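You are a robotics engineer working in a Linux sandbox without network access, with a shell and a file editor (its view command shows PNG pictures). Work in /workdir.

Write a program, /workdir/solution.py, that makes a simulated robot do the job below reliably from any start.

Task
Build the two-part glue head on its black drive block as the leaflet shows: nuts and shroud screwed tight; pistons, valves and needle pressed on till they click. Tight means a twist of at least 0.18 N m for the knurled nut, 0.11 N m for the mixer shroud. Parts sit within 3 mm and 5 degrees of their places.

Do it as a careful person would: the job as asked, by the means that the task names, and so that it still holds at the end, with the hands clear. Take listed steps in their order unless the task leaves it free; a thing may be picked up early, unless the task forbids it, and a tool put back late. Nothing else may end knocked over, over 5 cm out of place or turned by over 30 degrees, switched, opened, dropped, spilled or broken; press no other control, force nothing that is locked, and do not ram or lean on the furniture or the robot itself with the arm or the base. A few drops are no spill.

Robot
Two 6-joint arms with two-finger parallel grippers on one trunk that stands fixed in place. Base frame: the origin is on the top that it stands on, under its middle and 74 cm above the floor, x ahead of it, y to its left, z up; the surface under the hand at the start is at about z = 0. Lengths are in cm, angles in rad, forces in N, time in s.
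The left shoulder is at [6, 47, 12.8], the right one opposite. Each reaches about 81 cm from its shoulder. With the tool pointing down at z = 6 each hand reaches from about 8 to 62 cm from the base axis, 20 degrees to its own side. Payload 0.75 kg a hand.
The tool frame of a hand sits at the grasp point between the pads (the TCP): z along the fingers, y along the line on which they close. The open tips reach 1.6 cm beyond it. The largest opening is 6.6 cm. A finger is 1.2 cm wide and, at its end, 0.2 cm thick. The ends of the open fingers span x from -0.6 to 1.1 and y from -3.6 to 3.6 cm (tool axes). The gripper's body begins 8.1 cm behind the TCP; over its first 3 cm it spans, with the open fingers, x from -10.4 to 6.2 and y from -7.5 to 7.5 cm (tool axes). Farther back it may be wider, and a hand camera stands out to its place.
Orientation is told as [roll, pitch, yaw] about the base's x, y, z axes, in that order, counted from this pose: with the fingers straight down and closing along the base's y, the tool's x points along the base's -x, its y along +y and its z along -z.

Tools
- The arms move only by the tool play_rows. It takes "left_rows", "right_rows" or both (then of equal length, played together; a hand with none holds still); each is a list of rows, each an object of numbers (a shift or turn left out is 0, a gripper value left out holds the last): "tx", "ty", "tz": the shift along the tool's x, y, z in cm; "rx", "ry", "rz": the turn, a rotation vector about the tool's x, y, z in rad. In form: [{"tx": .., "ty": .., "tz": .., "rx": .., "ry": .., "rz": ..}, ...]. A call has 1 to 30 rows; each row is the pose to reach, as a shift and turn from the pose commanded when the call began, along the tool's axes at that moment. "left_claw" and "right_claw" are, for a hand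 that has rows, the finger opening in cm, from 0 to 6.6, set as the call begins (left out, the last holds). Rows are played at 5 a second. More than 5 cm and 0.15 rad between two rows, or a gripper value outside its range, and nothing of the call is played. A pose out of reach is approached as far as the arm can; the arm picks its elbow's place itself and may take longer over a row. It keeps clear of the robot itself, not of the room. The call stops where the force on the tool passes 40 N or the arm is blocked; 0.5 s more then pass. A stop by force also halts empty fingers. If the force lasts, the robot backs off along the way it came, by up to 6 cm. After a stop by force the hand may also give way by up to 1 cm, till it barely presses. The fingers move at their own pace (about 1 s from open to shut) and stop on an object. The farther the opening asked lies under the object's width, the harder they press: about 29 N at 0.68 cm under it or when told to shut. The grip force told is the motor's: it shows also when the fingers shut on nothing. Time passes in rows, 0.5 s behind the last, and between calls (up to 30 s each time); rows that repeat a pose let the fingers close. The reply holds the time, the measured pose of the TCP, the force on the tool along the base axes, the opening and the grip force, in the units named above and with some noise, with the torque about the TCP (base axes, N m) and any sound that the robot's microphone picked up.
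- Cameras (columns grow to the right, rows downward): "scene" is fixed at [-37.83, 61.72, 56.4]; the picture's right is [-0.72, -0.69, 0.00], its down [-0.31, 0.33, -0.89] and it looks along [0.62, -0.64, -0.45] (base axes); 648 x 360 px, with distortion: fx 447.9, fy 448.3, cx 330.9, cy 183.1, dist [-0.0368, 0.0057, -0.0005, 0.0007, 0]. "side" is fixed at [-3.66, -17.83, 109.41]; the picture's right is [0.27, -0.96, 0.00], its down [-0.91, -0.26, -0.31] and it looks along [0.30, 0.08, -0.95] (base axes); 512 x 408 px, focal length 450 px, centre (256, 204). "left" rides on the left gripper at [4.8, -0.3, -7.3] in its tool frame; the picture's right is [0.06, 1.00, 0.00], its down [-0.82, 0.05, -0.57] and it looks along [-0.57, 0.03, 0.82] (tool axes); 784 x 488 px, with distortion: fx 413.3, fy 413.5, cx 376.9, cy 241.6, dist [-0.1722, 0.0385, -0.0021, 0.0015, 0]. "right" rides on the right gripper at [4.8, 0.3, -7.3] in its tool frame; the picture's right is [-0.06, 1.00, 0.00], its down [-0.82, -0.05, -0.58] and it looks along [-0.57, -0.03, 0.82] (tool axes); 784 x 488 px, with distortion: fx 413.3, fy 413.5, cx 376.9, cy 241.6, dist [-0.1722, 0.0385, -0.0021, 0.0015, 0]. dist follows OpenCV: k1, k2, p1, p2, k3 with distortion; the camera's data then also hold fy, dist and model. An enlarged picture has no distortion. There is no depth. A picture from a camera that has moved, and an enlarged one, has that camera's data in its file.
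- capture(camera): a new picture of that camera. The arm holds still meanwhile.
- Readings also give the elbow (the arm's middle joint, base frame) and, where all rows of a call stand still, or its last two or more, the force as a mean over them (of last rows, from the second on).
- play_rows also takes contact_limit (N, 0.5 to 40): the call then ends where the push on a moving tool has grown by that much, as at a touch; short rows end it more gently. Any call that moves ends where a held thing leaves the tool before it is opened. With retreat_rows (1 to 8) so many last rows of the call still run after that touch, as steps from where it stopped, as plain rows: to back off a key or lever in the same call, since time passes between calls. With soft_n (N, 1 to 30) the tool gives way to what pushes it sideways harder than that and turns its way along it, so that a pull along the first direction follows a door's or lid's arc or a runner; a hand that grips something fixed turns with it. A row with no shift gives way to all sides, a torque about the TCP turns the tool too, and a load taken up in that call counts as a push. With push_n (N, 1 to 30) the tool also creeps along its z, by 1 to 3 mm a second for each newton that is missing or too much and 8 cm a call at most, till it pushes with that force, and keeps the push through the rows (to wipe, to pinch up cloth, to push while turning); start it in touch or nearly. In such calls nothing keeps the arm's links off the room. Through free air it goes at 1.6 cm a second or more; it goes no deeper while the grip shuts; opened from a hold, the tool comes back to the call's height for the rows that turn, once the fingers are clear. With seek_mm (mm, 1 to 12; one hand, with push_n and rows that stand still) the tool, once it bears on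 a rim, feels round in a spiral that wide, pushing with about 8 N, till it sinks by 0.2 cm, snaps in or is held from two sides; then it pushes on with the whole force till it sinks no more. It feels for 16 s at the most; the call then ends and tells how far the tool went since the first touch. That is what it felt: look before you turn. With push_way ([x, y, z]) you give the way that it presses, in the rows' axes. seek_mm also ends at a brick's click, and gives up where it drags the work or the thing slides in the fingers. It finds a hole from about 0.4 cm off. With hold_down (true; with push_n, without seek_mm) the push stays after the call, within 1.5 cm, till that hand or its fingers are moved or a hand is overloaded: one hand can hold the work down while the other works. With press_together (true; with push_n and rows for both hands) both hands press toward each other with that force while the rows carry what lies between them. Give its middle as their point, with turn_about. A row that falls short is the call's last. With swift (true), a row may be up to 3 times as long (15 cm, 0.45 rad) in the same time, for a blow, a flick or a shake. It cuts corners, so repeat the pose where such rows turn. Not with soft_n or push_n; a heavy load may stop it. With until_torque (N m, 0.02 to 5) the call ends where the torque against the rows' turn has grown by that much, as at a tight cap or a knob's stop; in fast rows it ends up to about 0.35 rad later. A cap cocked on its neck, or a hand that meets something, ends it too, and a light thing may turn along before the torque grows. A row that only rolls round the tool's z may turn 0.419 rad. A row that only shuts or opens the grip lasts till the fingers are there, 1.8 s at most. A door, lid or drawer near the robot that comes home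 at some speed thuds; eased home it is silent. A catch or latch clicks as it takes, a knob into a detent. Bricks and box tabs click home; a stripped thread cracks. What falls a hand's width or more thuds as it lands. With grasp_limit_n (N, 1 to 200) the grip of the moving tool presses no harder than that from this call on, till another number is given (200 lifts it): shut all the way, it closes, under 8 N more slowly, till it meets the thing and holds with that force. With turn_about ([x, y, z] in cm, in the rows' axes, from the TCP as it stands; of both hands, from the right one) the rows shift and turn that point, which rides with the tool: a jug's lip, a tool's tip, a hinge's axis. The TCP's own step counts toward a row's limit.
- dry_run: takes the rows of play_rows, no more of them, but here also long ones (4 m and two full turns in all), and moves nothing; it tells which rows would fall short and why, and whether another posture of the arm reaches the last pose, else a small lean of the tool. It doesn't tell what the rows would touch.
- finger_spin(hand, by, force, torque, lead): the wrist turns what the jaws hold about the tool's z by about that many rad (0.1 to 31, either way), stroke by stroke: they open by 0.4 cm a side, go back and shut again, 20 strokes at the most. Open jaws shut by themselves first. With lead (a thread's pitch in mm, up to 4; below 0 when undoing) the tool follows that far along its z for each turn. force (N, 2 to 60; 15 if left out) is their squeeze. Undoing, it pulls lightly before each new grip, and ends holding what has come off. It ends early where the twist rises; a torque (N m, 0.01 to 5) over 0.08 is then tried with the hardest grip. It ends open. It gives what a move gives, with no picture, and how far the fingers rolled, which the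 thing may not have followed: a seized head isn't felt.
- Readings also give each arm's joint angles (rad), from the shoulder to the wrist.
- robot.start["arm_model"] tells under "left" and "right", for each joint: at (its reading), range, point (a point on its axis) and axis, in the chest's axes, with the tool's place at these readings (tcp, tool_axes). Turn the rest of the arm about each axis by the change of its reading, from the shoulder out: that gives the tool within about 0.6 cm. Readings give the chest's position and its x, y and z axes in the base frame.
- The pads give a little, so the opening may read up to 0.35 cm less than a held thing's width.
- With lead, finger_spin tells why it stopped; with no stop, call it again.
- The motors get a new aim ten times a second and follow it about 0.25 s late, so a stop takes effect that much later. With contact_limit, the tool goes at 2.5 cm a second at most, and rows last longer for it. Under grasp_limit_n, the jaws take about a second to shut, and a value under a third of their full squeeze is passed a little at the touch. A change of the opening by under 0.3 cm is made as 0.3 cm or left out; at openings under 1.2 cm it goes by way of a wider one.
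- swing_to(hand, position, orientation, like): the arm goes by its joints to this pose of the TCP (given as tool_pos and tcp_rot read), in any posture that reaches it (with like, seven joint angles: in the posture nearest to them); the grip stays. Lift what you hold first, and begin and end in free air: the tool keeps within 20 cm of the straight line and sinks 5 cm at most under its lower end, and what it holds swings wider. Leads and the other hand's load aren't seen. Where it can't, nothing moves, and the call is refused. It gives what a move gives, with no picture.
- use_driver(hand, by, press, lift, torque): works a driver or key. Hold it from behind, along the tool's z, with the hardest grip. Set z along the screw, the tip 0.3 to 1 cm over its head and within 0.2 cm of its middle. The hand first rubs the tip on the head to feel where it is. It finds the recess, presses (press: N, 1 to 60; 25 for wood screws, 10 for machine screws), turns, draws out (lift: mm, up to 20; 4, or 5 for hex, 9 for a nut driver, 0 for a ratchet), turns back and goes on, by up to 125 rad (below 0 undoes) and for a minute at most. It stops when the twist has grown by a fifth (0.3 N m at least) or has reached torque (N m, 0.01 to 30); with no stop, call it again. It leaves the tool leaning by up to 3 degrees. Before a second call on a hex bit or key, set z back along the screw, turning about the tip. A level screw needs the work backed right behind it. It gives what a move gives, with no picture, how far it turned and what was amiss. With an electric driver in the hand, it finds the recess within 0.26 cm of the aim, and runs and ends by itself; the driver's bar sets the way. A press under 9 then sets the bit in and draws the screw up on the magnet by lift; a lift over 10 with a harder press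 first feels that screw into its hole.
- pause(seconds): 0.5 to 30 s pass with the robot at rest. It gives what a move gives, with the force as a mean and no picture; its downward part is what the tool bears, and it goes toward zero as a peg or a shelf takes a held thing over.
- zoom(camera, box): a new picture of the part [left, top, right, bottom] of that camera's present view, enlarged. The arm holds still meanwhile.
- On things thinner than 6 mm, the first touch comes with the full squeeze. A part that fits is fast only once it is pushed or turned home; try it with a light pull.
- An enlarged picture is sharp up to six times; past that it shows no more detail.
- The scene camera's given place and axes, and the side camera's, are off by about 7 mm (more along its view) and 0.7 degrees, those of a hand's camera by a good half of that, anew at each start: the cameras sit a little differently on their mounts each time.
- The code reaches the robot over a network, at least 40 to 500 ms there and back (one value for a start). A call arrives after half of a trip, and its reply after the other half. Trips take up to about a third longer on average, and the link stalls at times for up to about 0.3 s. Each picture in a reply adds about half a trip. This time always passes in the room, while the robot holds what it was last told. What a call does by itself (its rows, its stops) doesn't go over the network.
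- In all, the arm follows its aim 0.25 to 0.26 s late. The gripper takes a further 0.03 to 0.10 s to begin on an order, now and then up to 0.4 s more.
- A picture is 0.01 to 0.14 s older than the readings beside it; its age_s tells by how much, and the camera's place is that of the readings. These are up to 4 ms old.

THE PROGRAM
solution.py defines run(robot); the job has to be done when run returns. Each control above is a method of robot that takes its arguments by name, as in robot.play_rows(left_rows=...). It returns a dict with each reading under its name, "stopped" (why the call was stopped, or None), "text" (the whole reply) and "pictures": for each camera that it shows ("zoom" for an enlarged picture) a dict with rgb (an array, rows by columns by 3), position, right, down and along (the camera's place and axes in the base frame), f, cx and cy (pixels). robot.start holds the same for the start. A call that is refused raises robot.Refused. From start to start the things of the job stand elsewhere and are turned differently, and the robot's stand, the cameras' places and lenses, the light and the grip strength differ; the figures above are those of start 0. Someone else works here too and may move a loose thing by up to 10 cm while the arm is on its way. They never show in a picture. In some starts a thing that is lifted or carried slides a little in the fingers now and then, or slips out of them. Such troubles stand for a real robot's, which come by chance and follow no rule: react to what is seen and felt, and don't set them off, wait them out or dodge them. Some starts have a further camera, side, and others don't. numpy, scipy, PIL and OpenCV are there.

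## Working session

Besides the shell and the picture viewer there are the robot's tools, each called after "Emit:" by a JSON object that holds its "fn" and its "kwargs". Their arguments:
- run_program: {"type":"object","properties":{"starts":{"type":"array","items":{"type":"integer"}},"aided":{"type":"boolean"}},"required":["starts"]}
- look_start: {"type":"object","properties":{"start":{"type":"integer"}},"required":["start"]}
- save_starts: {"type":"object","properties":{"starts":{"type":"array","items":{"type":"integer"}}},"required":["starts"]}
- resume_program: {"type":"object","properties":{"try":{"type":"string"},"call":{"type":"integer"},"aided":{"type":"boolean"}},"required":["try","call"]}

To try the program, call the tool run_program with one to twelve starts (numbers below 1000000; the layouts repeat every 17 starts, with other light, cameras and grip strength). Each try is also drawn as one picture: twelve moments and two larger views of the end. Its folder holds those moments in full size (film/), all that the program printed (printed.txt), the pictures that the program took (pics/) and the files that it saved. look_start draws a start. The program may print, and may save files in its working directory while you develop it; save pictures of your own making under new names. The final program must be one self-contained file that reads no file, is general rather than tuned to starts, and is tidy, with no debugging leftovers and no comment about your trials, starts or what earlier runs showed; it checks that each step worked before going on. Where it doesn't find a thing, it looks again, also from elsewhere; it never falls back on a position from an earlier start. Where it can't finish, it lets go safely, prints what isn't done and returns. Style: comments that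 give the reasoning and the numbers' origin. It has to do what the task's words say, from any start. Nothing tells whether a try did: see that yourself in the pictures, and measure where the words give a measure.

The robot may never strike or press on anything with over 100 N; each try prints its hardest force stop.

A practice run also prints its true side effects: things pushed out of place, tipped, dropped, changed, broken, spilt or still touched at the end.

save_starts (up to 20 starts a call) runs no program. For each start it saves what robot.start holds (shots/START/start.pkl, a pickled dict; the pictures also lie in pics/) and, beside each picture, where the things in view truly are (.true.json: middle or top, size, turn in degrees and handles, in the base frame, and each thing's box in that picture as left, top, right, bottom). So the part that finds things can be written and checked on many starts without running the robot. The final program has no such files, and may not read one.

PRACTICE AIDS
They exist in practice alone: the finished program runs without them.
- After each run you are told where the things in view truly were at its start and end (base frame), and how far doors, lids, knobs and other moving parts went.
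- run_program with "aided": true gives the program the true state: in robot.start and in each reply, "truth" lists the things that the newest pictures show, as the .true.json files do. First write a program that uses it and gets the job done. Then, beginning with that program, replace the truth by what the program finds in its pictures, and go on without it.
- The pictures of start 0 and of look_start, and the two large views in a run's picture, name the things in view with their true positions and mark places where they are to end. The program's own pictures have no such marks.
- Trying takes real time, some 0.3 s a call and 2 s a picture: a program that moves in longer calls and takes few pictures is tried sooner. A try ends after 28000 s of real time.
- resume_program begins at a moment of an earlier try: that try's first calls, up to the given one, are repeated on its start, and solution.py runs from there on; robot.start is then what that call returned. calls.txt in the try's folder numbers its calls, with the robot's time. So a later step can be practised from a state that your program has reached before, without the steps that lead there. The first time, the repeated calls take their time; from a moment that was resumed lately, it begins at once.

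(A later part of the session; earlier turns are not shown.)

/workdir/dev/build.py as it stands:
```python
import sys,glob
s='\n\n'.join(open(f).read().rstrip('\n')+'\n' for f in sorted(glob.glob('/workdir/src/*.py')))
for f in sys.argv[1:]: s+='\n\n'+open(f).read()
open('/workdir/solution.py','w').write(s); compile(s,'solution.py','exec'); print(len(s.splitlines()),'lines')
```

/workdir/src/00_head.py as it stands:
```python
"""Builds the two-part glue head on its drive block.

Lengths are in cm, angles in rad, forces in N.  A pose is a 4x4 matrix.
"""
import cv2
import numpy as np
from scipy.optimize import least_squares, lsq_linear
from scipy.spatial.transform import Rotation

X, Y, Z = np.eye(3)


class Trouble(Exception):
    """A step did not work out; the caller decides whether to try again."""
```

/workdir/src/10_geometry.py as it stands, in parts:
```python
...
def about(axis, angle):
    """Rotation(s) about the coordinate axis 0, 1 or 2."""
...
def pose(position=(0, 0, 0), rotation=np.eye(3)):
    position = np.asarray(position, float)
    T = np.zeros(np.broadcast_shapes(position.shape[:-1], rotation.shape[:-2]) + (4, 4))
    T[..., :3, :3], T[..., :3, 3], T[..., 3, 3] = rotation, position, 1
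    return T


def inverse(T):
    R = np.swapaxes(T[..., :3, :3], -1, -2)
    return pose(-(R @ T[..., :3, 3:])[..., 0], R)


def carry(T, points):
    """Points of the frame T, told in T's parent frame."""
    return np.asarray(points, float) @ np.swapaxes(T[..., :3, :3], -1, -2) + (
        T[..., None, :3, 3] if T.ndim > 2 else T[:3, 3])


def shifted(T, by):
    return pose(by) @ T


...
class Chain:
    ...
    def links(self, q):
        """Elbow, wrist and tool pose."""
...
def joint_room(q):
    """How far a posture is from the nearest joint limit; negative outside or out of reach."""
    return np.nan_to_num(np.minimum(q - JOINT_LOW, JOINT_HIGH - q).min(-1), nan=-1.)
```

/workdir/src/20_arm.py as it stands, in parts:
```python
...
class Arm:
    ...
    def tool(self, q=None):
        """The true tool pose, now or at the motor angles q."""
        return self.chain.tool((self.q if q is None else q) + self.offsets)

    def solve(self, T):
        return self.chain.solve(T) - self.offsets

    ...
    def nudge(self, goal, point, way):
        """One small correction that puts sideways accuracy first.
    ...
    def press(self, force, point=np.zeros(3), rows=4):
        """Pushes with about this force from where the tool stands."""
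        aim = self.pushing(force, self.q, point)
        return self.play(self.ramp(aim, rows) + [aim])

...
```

```bash
cd /workdir
cat > src/30_things.py <<'E'
# ---------------------------------------------------------------- the things
# Sizes were measured from close pictures.  Each part has its origin under its middle and its z axis
# pointing up as it is built in.  The block and the manifold have their long side along y.

class Kind:
    """A shape, made of lathed bodies (x, y, [(radius, z), ...]) and boxes (half x, half y, z0, z1)."""

    def __init__(self, name, lathes=(), boxes=(), hold=None, width=None):
        self.name, self.boxes = name, boxes
        self.lathes = [(np.array([x, y, 0.]), np.array(profile, float)) for x, y, profile in lathes]
        self.hold, self.width = hold, width   # height at which the fingers take it, and its width there
        # For collisions everything is a prism: centre, half sizes, radius of its upright edges.
        self.prisms = [([0, 0, (z0 + z1) / 2], [hx, hy, (z1 - z0) / 2], 0) for hx, hy, z0, z1 in boxes]
        for centre, profile in self.lathes:
            for (r0, z0), (r1, z1) in zip(profile, profile[1:]):
                if z1 - z0 > .25:
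                    r = max(r0, r1)
                    self.prisms.append((centre + Z * (z0 + z1) / 2, [r, r, (z1 - z0) / 2], r))
        self.height = max(centre[2] + half[2] for centre, half, _ in self.prisms)
        self.round = not boxes

    def balls(self):
        """Balls (x, y, z, radius) that roughly fill it, for while it is carried."""
        balls = []
        for centre, half, _ in self.prisms:
            r = min(half[:2])
            for y in np.linspace(r - half[1], half[1] - r, 1 + int(2 * (half[1] - r) / 1.5)):
                for z in np.linspace(-1, 1, 3) * max(half[2] - .7 * r, 0):
                    balls.append([centre[0], centre[1] + y, centre[2] + z, min(r, half[2] + .3 * r)])
        return np.unique(balls, axis=0)


def turned(name, profile, **more):
    return Kind(name, [(0, 0, profile)], **more)


def barrel(name, r):
    return turned(name, [(r - .06, 0), (r, .06), (r, 4.94), (r - .06, 5)], hold=3.5, width=2 * r)


def piston(name, r):
    return turned(name, [(r, 0), (r, 1.62), (r - .18, 1.8)], hold=1., width=2 * r)


TIE_ROD = [(.6, 3.4), (.6, 8.4), (.4, 8.4), (.4, 9.9), (.3, 9.9), (.3, 11.5), (.2, 11.6)]
BLOCK = Kind('drive block',
             [(0, 6.4, TIE_ROD), (0, -6.4, TIE_ROD),
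              (0, 2.1, [(.75, 3.4), (.75, 4.6), (.35, 4.6), (.35, 5.48), (.23, 5.6)]),
              (0, -2.1, [(.65, 3.4), (.65, 4.6), (.25, 4.6), (.25, 5.48), (.13, 5.6)])],
             [(4.25, 9.47, 0, .8), (2.5, 7.6, .8, 3.4)])
LARGE_PISTON, SMALL_PISTON = piston('large piston', 1.36), piston('small piston', .96)
RESIN_BARREL, HARDENER_BARREL = barrel('resin barrel', 1.8), barrel('hardener barrel', 1.4)
MANIFOLD = Kind('manifold', [(0, 0, [(1.28, 2.5), (1.28, 4.23), (.89, 4.23), (.89, 5.06), (.4, 5.06), (.4, 5.85), (.25, 6)])],
                [(2, 7.6, .5, 2.5)], hold=1.5, width=4.)
NUT = turned('knurled nut', [(.74, 0), (.74, .88), (1.25, .88), (1.25, 2.06)], hold=1.5, width=2.5)
VALVE = turned('check valve', [(.6, 0), (.68, .08), (.68, 1.85), (.75, 1.85), (.75, 2.8), (.7, 2.86)], hold=2.3, width=1.5)
MIXER = turned('mixer tube', [(.86, 0), (.86, 1.02), (.52, 1.64), (.52, 5.8), (.27, 5.8), (.27, 6.7)], hold=3.6, width=1.04)
SHROUD = turned('mixer shroud', [(1.34, 0), (1.34, 2.4), (1.06, 2.4), (1.06, 5.6)], hold=3.9, width=2.12)
NEEDLE = turned('dosing needle', [(.6, 0), (.6, 1.29), (.2, 1.74), (.04, 1.74), (.04, 2.7)], hold=.75, width=1.2)
PEG_BOARD = Kind('peg board', boxes=[(2.8, 8.5, 0, .75)])
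# The robot keeps 1 cm off its own post by itself; the column leans backwards.
POST = turned('post', [(5.9, 0), (5.9, 5.6), (3.6, 5.6), (3.6, 14)])


class Thing:
    def __init__(self, kind, where, margin=.25):
        self.kind, self.pose = kind, where
        self.margin = margin   # how far off its pose may be

    @property
    def middle(self):
        return carry(self.pose, Z * self.kind.height / 2)


# ---------------------------------------------------------------- keeping clear

def finger_balls():
    """One shut finger as balls.  Rows: z, its two edges in x, its inner and outer face in y."""
    sections = np.array([[1.5, -.35, .85, 0, .2], [.6, -.6, 1.1, .08, .42], [-.5, -.9, 1.3, .2, .8],
                         [-2, -1.5, 1.7, .35, 1.4], [-4, -2.3, 2.3, .55, 2.2], [-7, -2.8, 2.8, .7, 2.7]])[::-1]
    balls = []
    for z in (1.5, 1., .5, 0, -.6, -1.3, -2.2, -3.3, -4.6, -6.2):
        x0, x1, inner, outer = (np.interp(z, sections[:, 0], column) for column in sections.T[1:])
        r = (outer - inner) / 2
        balls += [[x, inner + r, z, r] for x in np.linspace(x0 + r, x1 - r, 3)]
    return np.array(balls)


FINGER = finger_balls()
# The rail of the fingers, the camera on +x, the housing on -x and the wrist, each with 0.4 cm to spare.
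HAND_BODY = np.array([[x, y, -9.3, 2.2] for x in (-1, .6) for y in np.linspace(-6.1, 6.1, 6)]
                     + [[4.9, 0, -8.3, 1.7], [3.2, 0, -10.5, 2], [-8.4, 0, -12, 3.7], [-4.4, 0, -12.5, 3.7],
                        [0, 0, -13, 4], [0, 0, -17, 4], [0, 0, -20.5, 4]])


class Room:
    """What the arms have to keep clear of: the table and a list of things."""

    def __init__(self, things):
        self.solids = [(inverse(thing.pose @ pose(centre)), np.array(half) - [r, r, 0], r, thing.margin,
                        carry(thing.pose, centre), np.linalg.norm(half))
                       for thing in things for centre, half, r in thing.kind.prisms]

    def distance(self, points, beyond=5.):
        """Distance of points from the nearest thing, exact up to `beyond`."""
        flat = points.reshape(-1, 3).astype(np.float32)
        nearest = np.full(len(flat), beyond, np.float32)
        for to_local, half, r, margin, centre, size in self.solids:
            reach = size + margin + beyond
            near = np.flatnonzero(np.abs(flat[:, 2] - centre[2]) < reach)
            near = near[np.abs(flat[near, 1] - centre[1]) < reach]
            out = np.abs(carry(to_local, flat[near])) - half
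            side = np.hypot(np.maximum(out[:, 0], 0), np.maximum(out[:, 1], 0)) - r
            side += np.minimum(out[:, :2].max(1), 0)
            away = np.hypot(np.maximum(side, 0), np.maximum(out[:, 2], 0)) + np.minimum(np.maximum(side, out[:, 2]), 0)
            nearest[near] = np.minimum(nearest[near], away - margin)
        return nearest.reshape(points.shape[:-1])

    def clearance(self, arm, postures, opening, load=None):
        """For each posture, the least room round hand, forearm and the balls of a load; 3 at most."""
        balls = np.r_[FINGER + [0, opening / 2, 0, 0], (FINGER + [0, opening / 2, 0, 0]) * [1, -1, 1, 1], HAND_BODY]
        if load is not None:
            balls = np.r_[balls, load]
        elbow, wrist, T = arm.chain.links(np.atleast_2d(postures) + arm.offsets)
        forearm = wrist[:, None] + np.linspace(.15, .9, 5)[:, None] * (elbow - wrist)[:, None]
        points, radii = np.concatenate([carry(T, balls[:, :3]), forearm], 1), np.r_[balls[:, 3], [4] * 5]
        return np.minimum((np.minimum(self.distance(points, 7.), points[..., 2]) - radii).min(1), 3)

    def route(self, arm, goal, opening, load=None):
        """A joint path from where the arm stands to the goal, by way of a lazily checked road map."""
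        ends = np.array([arm.q, goal])
        at_ends, tight = arm.tool(ends), self.clearance(arm, ends, opening, load)
        random = np.random.default_rng(0)

        def passable(a, b):
            q = np.linspace(a, b, 3 + int(np.abs(b - a) @ JOINT_LEVERS / 1.2))
            # The arm cuts corners by up to 2 cm at speed; only near the ends may there be less room.
            from_ends = np.linalg.norm(arm.tool(q)[:, None, :3, 3] - at_ends[:, :3, 3], axis=2)
            return (self.clearance(arm, q, opening, load) > np.minimum(tight - .25 + .2 * from_ends, 2.2).min(1)).all()

        if passable(*ends):
            return [goal]
        above = arm.solve(np.array([shifted(T, Z * up) for T in at_ends for up in (2, 5, 9, 14)]))
        nodes = np.r_[ends, above[joint_room(above) > 0]]
        blocked, checked = {(0, 1)}, set()
        for spread in (0, .15, .3, .5):
            if spread:
                near = nodes[random.integers(min(len(nodes), 10), size=(2, 70))]
                more = near[0] + random.random((70, 1)) ** 2 * (near[1] - near[0]) + random.normal(0, spread, (70, 6))
                more = np.clip(more - [0, spread, 0, 0, 0, 0], JOINT_LOW, JOINT_HIGH)
                nodes = np.r_[nodes, more[self.clearance(arm, more, opening, load) > 2.4][:25]]
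            length = np.linalg.norm((nodes[:, None] - nodes) * JOINT_LEVERS, axis=2) + 4
            for _ in range(150):
                for i, j in blocked:
                    length[i, j] = length[j, i] = 0
                before = dijkstra(length, indices=1, return_predecessors=True)[1]
                path = [0]
                while before[path[-1]] >= 0:
                    path.append(before[path[-1]])
                if path[-1] != 1:
                    break
                for leg in zip(path, path[1:]):
                    if leg not in checked and not passable(*nodes[list(leg)]):
                        blocked.add(leg)
                        break
                    checked.add(leg)
                else:
                    return list(nodes[path[1:]])
        raise Trouble('no free way for the arm')


JOINT_LEVERS = np.array([45., 45, 40, 18, 20, 9])   # cm that the hand sweeps per rad of each joint
E
sed -i 's/^from scipy.spatial/from scipy.sparse.csgraph import dijkstra\nfrom scipy.spatial/' src/00_head.py
cat > src/40_grasps.py <<'E'
# ---------------------------------------------------------------- choosing grasps

def grasp_in_part(kind, lean, pinch):
    """The tool's pose in the part's frame.  It closes along the part's y axis (the manifold's x).

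    `lean` is the angle between the hand and the part's axis, positive with the camera towards the
    part's top; `pinch` is the point between the pads that comes to lie on the axis.
    """
    R = about(1, lean) @ TOOL_DOWN
    if not kind.round:
        R = about(2, np.pi / 2) @ R
    return pose(Z * kind.hold - R @ pinch, R)


def rolls_of(kind, where):
    """The poses of a part that look the same, as far as a grasp can make use of them."""
    if not kind.round:
        return where @ pose(rotation=about(2, np.array([0, np.pi])))
    if abs(where[2, 2]) > .7:
        return where @ pose(rotation=about(2, np.radians(np.arange(0, 360, 10.))))
    top = np.arctan2(where[2, 1], where[2, 0])   # lying: the fingers have to close nearly level
    return where @ pose(rotation=about(2, top + np.array([0, np.pi])))


def reach_costs(arm, room, tools, opening, rise, load=None):
    """What speaks against coming straight down to each tool pose from `rise` above; inf if it can't be done."""
    heights = np.linspace(0, rise, 2 + int(rise / 2.5))
    q = arm.solve(np.array([shifted(tools, Z * up) for up in heights]))
    joints = joint_room(q).min(0)
    costs = np.full(len(tools), np.inf)
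    good = np.flatnonzero((joints > 0) & (np.nan_to_num(np.abs(np.diff(q, axis=0))).max((0, 2)) < .5))
    if len(good):
        q = q[:, good]
        clear = room.clearance(arm, q.reshape(-1, 6), opening, load).reshape(len(heights), -1).min(0)
        # Near the stretched arm and the straight wrist, small steps of the tool are large ones of the joints.
        awkward = (np.maximum(1 - joints[good] / .08, 0) + np.maximum(1 - q[0, :, 2], 0) * 2
                   + np.maximum(.6 - q[0, :, 4], 0) * 2 + np.abs(q[0, :, 3]) * .15 + np.abs(q[0, :, 5]) * .05)
        costs[good] = np.where(clear > .05, awkward + .4 / (np.maximum(clear, 0) + .25), np.inf)
    return costs
E
python3 dev/build.py && python3 -c "import solution"
```

```text
534 lines
```

```bash
cd /workdir; ls; ls src exp dev; wc -l src/*
```

```text
dev
exp
pics
runs
shots
solution.py
src
start0
dev:
__pycache__
ba.pkl
ba.py
blockfit.py
build.py
dl.py
fric.py
fric2.py
grip1.py
kin1.pkl
kin1.py
mock.py
mont.py
poses005.pkl
rough.py
showlog.py
vis0.py

exp:
common.py
e1.py
e2.py

src:
00_head.py
10_geometry.py
20_arm.py
30_things.py
40_grasps.py
   15 src/00_head.py
  117 src/10_geometry.py
  183 src/20_arm.py
  172 src/30_things.py
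   39 src/40_grasps.py
  526 total
```

```bash
cd /workdir; cat src/00_head.py src/10_geometry.py src/20_arm.py
```

```text
"""Builds the two-part glue head on its drive block.

Lengths are in cm, angles in rad, forces in N.  A pose is a 4x4 matrix.
"""
import cv2
import numpy as np
from scipy.optimize import least_squares, lsq_linear
from scipy.sparse.csgraph import dijkstra
from scipy.spatial.transform import Rotation

X, Y, Z = np.eye(3)


class Trouble(Exception):
    """A step did not work out; the caller decides whether to try again."""
# ---------------------------------------------------------------- geometry

def unit(v):
    v = np.asarray(v, float)
    return v / (np.linalg.norm(v, axis=-1, keepdims=True) + 1e-12)


def turn(vector):
    """Rotation matrix of a rotation vector."""
    return Rotation.from_rotvec(np.asarray(vector, float)).as_matrix()


def turn_of(matrix):
    """Rotation vector of a rotation matrix or a pose."""
    return Rotation.from_matrix(matrix[..., :3, :3]).as_rotvec()


def about(axis, angle):
    """Rotation(s) about the coordinate axis 0, 1 or 2."""
    c, s = np.cos(angle), np.sin(angle)
    i, j = (axis + 1) % 3, (axis + 2) % 3
    R = np.zeros(np.shape(angle) + (3, 3))
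    R[..., axis, axis] = 1
    R[..., i, i], R[..., j, j], R[..., j, i], R[..., i, j] = c, c, s, -s
    return R


def pose(position=(0, 0, 0), rotation=np.eye(3)):
    position = np.asarray(position, float)
    T = np.zeros(np.broadcast_shapes(position.shape[:-1], rotation.shape[:-2]) + (4, 4))
    T[..., :3, :3], T[..., :3, 3], T[..., 3, 3] = rotation, position, 1
    return T


def inverse(T):
    R = np.swapaxes(T[..., :3, :3], -1, -2)
    return pose(-(R @ T[..., :3, 3:])[..., 0], R)


def carry(T, points):
    """Points of the frame T, told in T's parent frame."""
    return np.asarray(points, float) @ np.swapaxes(T[..., :3, :3], -1, -2) + (
        T[..., None, :3, 3] if T.ndim > 2 else T[:3, 3])


def shifted(T, by):
    return pose(by) @ T


def aligning(a, b):
    """The smallest rotation that takes the direction a to the direction b."""
    axis = np.cross(unit(a), unit(b))
    angle = np.arctan2(np.linalg.norm(axis), unit(a) @ unit(b))
    return turn(unit(axis if np.linalg.norm(axis) > 1e-9 else np.cross(a, [.6, .8, .1])) * angle)


def angle_between(a, b):
    return np.arccos(np.clip((unit(a) * unit(b)).sum(-1), -1, 1))


# ---------------------------------------------------------------- kinematics
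# Sizes and axes are those of robot.start["arm_model"].  The left arm mirrors the right one.

TOOL_DOWN = np.diag([-1., 1, -1])
UPPER_ARM, FOREARM, HAND = np.array([6., 0, 30]), 30., 19.98
# The waist may only turn from -1.14 to 1.34 before the arm meets its own stand.  The wrist is kept
# bent one way, off the straight posture where rows would leave its two roll joints undecided.
JOINT_LOW = np.array([-1.05, -1.2, .45, -2.4, .2, -2.95])
JOINT_HIGH = np.array([1.315, 1.15, 2.95, 2.4, 2.12, 2.95])


class Chain:
    """Closed-form kinematics of one arm, for one posture or an array of them."""

    def __init__(self, side):
        self.mirror = -1 if side == 'left' else 1
        self.shoulder = np.array([6, -47 * self.mirror, 12.8])

    def links(self, q):
        """Elbow, wrist and tool pose."""
        q = np.moveaxis(np.asarray(q, float), -1, 0)
        R = about(2, self.mirror * q[0]) @ about(1, q[1])
        elbow = self.shoulder + R @ UPPER_ARM
        R = R @ about(1, q[2])
        wrist = elbow + R[..., 2] * FOREARM
        R = R @ about(2, self.mirror * q[3]) @ about(1, q[4]) @ about(2, self.mirror * q[5])
        return elbow, wrist, pose(wrist + R[..., 2] * HAND, R)

    def tool(self, q):
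        return self.links(q)[2]

    def solve(self, T):
        """Joint angles for a tool pose; NaN where it is beyond the stretched arm."""
        upper, bend = np.linalg.norm(UPPER_ARM), np.arctan2(UPPER_ARM[0], UPPER_ARM[2])
        x, y, z = np.moveaxis(T[..., :3, 3] - T[..., :3, 2] * HAND - self.shoulder, -1, 0)
        waist, out = np.arctan2(y, x), np.hypot(x, y)
        span = np.hypot(out, z)
        with np.errstate(invalid='ignore'):
            lift = np.arctan2(out, z) - bend - np.arccos(
                (upper ** 2 + span ** 2 - FOREARM ** 2) / (2 * upper * span))
            elbow = np.pi + bend - np.arccos(
                (upper ** 2 + FOREARM ** 2 - span ** 2) / (2 * upper * FOREARM))
        M = np.swapaxes(about(2, waist) @ about(1, lift + elbow), -1, -2) @ T[..., :3, :3]
        return np.stack([self.mirror * waist, lift, elbow,
                         self.mirror * np.arctan2(M[..., 1, 2], M[..., 0, 2]),
                         np.arccos(np.clip(M[..., 2, 2], -1, 1)),
                         self.mirror * np.arctan2(M[..., 2, 1], -M[..., 2, 0])], -1)

    def jacobian(self, q):
        """Shift of the TCP and turn of the tool, in base axes, for each joint."""
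        T, moved = self.tool(q), self.tool(q + 1e-5 * np.eye(6))
        return np.c_[moved[:, :3, 3] - T[:3, 3], turn_of(moved @ inverse(T))].T / 1e-5


def joint_room(q):
    """How far a posture is from the nearest joint limit; negative outside or out of reach."""
    return np.nan_to_num(np.minimum(q - JOINT_LOW, JOINT_HIGH - q).min(-1), nan=-1.)
# ---------------------------------------------------------------- one arm

OPEN = 6.6
ROW_KEYS = ('tx', 'ty', 'tz', 'rx', 'ry', 'rz')
# N m per rad by which each joint gives way, as the force readings show it.
STIFFNESS = np.array([43., 265, 227, 78, 37, 10.4])


def gap(a, b):
    """Shift and turn, in base axes, from the pose b to the pose a."""
    return np.r_[a[:3, 3] - b[:3, 3], turn_of(a @ inverse(b))]


class Arm:
    """Moves one arm to true tool poses, in spite of its sag, friction and joint offsets."""

    def __init__(self, robot, side):
        self.robot, self.side, self.chain = robot, side, Chain(side)
        self.offsets = np.zeros(6)   # true joint angle minus the motor's reading
        self.slack = np.zeros(6)     # where each joint stands in its friction band, -1 to 1
        self.bias = np.zeros(6)      # lead of the commanded pose that the model doesn't explain
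        self.claw = OPEN
        self.read(robot.start)
        self.aim = self.aim_for(self.q)   # the commanded pose, to which rows are relative

    def read(self, reply):
        def value(name):
            return np.array(reply[f'{self.side}_{name}'], float)
        q = np.delete(value('joint angles'), 2)   # the third reading is no joint of this arm
        told = pose(value('tool_pos'), Rotation.from_euler('xyz', value('tcp_rot')).as_matrix() @ TOOL_DOWN)
        # The angles come in steps of 1.5 mrad, the position to 0.1 mm: use both.
        weight = np.repeat([100., 1000.], 3)
        self.q = q + np.linalg.lstsq(np.r_[self.chain.jacobian(q) * weight[:, None], np.eye(6) * 1600],
                                     np.r_[gap(told, self.chain.tool(q)) * weight, np.zeros(6)], rcond=None)[0]
        self.opening, self.force, self.torque = float(value('opening')), value('contact_force'), value('torque')
        self.reply = reply

    def tool(self, q=None):
        """The true tool pose, now or at the motor angles q."""
        return self.chain.tool((self.q if q is None else q) + self.offsets)

    def solve(self, T):
        return self.chain.solve(T) - self.offsets

    def drag(self, q):
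        """Each joint's sag, and half the width of its friction band.

        Measured by moving to and fro in free air: the sag goes with the moment of the arm's weight,
        and so does the shoulder's friction.
        """
        elbow, wrist, T = self.chain.links(q + np.r_[np.zeros((1, 6)), 1e-4 * np.eye(6)])
        height = elbow[:, 2] + .3 * wrist[:, 2] + 1.2 * T[:, 2, 3]
        moment = (height[1:] - height[0]) / 1e-2
        return .021 * moment, np.array([1.6, 3 + 11 * abs(moment[1]), 6.5, 3.2, 3.6, 1.8]) / 1000

    def aim_for(self, q, slack=0.):
        """The pose to command so that the motors come to the angles q."""
        sag, friction = self.drag(q)
        T = self.chain.tool(q + sag + slack * friction)
        return pose(T[:3, 3] + self.bias[:3], turn(self.bias[3:]) @ T[:3, :3])

    def play(self, aims, claw=None, **options):
        """Plays commanded poses as rows, 30 to a call.  Tells whether all of them were played."""
        rows, last = [], self.aim
        for aim in aims:   # rows may be 5 cm and 0.15 rad long
            step = gap(aim, last)
            count = int(max(np.linalg.norm(step[:3]) / 4.8, np.linalg.norm(step[3:]) / .145)) + 1
            rows += [pose(last[:3, 3] + step[:3] * k / count, turn(step[3:] * k / count) @ last[:3, :3])
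                     for k in range(1, count + 1)]
            last = aim
        for part in np.array_split(np.array(rows), -(-len(rows) // 30)):
            steps = inverse(self.aim) @ part
            arguments = {f'{self.side}_rows': [dict(zip(ROW_KEYS, map(float, row)))
                                               for row in np.c_[steps[:, :3, 3], turn_of(steps)]]}
            if claw is not None:
                self.claw = arguments[f'{self.side}_claw'] = float(np.clip(claw, 0, OPEN))
            self.read(self.robot.play_rows(**arguments, **options))
            self.aim, claw = part[-1], None
            if self.reply.get('stopped') or 'out of reach' in self.reply['text']:
                self.rebase()
                return False
        return True

    def rebase(self):
        """After a stop the robot commands the pose at which it has come to rest."""
        self.slack, self.bias = np.zeros(6), np.zeros(6)
        self.aim = self.aim_for(self.q)

    def follow(self, postures, pace=3.5, claw=None, free=True, **options):
        """Moves along a joint path in rows of about `pace` cm.  Tells whether it got to the end.

        The aim leads each joint by its sag and friction.  In free air, what is then left between
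        aim and reading is kept as the bias for the next move.
        """
        aims, slack, q = [], self.slack, self.q
        for goal in postures:
            fine = np.linspace(q, goal, 9)
            T = self.chain.tool(fine)
            step = inverse(T[:-1]) @ T[1:]
            count = int(8 * max(np.linalg.norm(step[:, :3, 3], axis=1).max() / pace,
                                np.linalg.norm(turn_of(step), axis=1).max() / .125,
                                np.abs(fine[1] - fine[0]).max() / .16)) + 1
            for row in np.linspace(q, goal, count + 1)[1:]:
                slack = np.clip(slack + (goal - q) / count / .0012, -1, 1)
                aims.append(self.aim_for(row, slack))
            q = goal
        if not self.play(aims, claw, **options):
            return False
        self.slack = slack
        if free:
            self.bias += gap(self.aim, self.aim_for(self.q, slack))
        return True

    def line(self, goal, step=1.):
        """Postures along the straight line from the present tool pose to the goal."""
        T = self.tool()
        way = gap(goal, T)
        share = np.linspace(0, 1, int(max(np.linalg.norm(way[:3]) / step, np.linalg.norm(way[3:]) / .1)) + 2)[1:, None]
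        postures = self.solve(pose(T[:3, 3] + share * way[:3], turn(share * way[3:]) @ T[:3, :3]))
        if np.isnan(postures).any() or np.abs(np.diff(np.r_[[self.q], postures], axis=0)).max() > 1:
            raise Trouble('a straight move leaves the reach of the arm')
        return postures

    def slide(self, goal, pace=1.5, claw=None, **options):
        """Moves the tool straight to the goal through free air."""
        if not self.follow(self.line(goal, pace * .95), pace, claw, **options):
            raise Trouble('the hand met something')

    def miss(self, goal, point):
        """How far a point of the tool, and its turn, are from where the goal has them."""
        return gap(goal @ pose(point), self.tool() @ pose(point))

    def nudge(self, goal, point, way):
        """One small correction that puts sideways accuracy first.

        Turning a big joint round means crossing its whole friction band, which spoils more than it
        mends; so those only go on the way they last went, and the others make up for them.
        """
        J = self.chain.jacobian(self.q + self.offsets)
        J[:3] += np.cross(J[3:].T, self.tool()[:3, :3] @ point).T
        weight = np.diag([0, 0, 0, 150., 150, 150])
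        weight[:3, :3] = 50 * np.eye(3) - 42 * np.outer(way, way)
        one_way = np.sign(self.slack) * [0, 1, 1, 0, 1, 0]
        step = lsq_linear(np.r_[weight @ J, np.eye(6) * 60], np.r_[weight @ self.miss(goal, point), np.zeros(6)],
                          (np.where(one_way > 0, 0, -np.inf), np.where(one_way < 0, 0, np.inf))).x
        if not self.follow([self.q + step] * 2):
            raise Trouble('the hand met something')

    def creep(self, goal, within, point=np.zeros(3), way=-Z, **options):
        """Arrives at the goal along `way`, in ever smaller steps that each mend the last one's error."""
        if self.miss(goal, point)[:3] @ way > 1.1:
            self.slide(shifted(goal, -.7 * way), **options)
        for left in (.35, .12, .04, 0, 0):
            miss = self.miss(goal, point)[:3]
            along = miss @ way
            if np.linalg.norm(miss - along * way) < within and along < .1 + within:
                break
            self.nudge(shifted(goal, -min(left, max(along - .1, 0)) * way), point, way)

    def pushing(self, force, q, point=np.zeros(3)):
        """The pose to command so that a point of the tool, held at the posture q, exerts a force."""
        load = np.r_[force, np.cross(self.tool(q)[:3, :3] @ point, force)]
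        bend = self.chain.jacobian(q).T @ load / 100 / STIFFNESS
        return self.aim_for(q + bend, np.clip(bend / .01, -1, 1))

    def ramp(self, aim, rows):
        """Commanded poses that lead evenly from the present one to another."""
        way = gap(aim, self.aim)
        return [pose(self.aim[:3, 3] + way[:3] * k / rows, turn(way[3:] * k / rows) @ self.aim[:3, :3])
                for k in range(1, rows + 1)]

    def press(self, force, point=np.zeros(3), rows=4):
        """Pushes with about this force from where the tool stands."""
        aim = self.pushing(force, self.q, point)
        return self.play(self.ramp(aim, rows) + [aim])

    def relax(self):
        """Takes the strain out of the arm, so that it doesn't jump when the fingers open."""
        self.slack = np.zeros(6)
        self.play(self.ramp(self.aim_for(self.q), 2))

    def grip(self, claw, rows=1, **options):
        self.play([self.aim] * rows, claw, **options)
```

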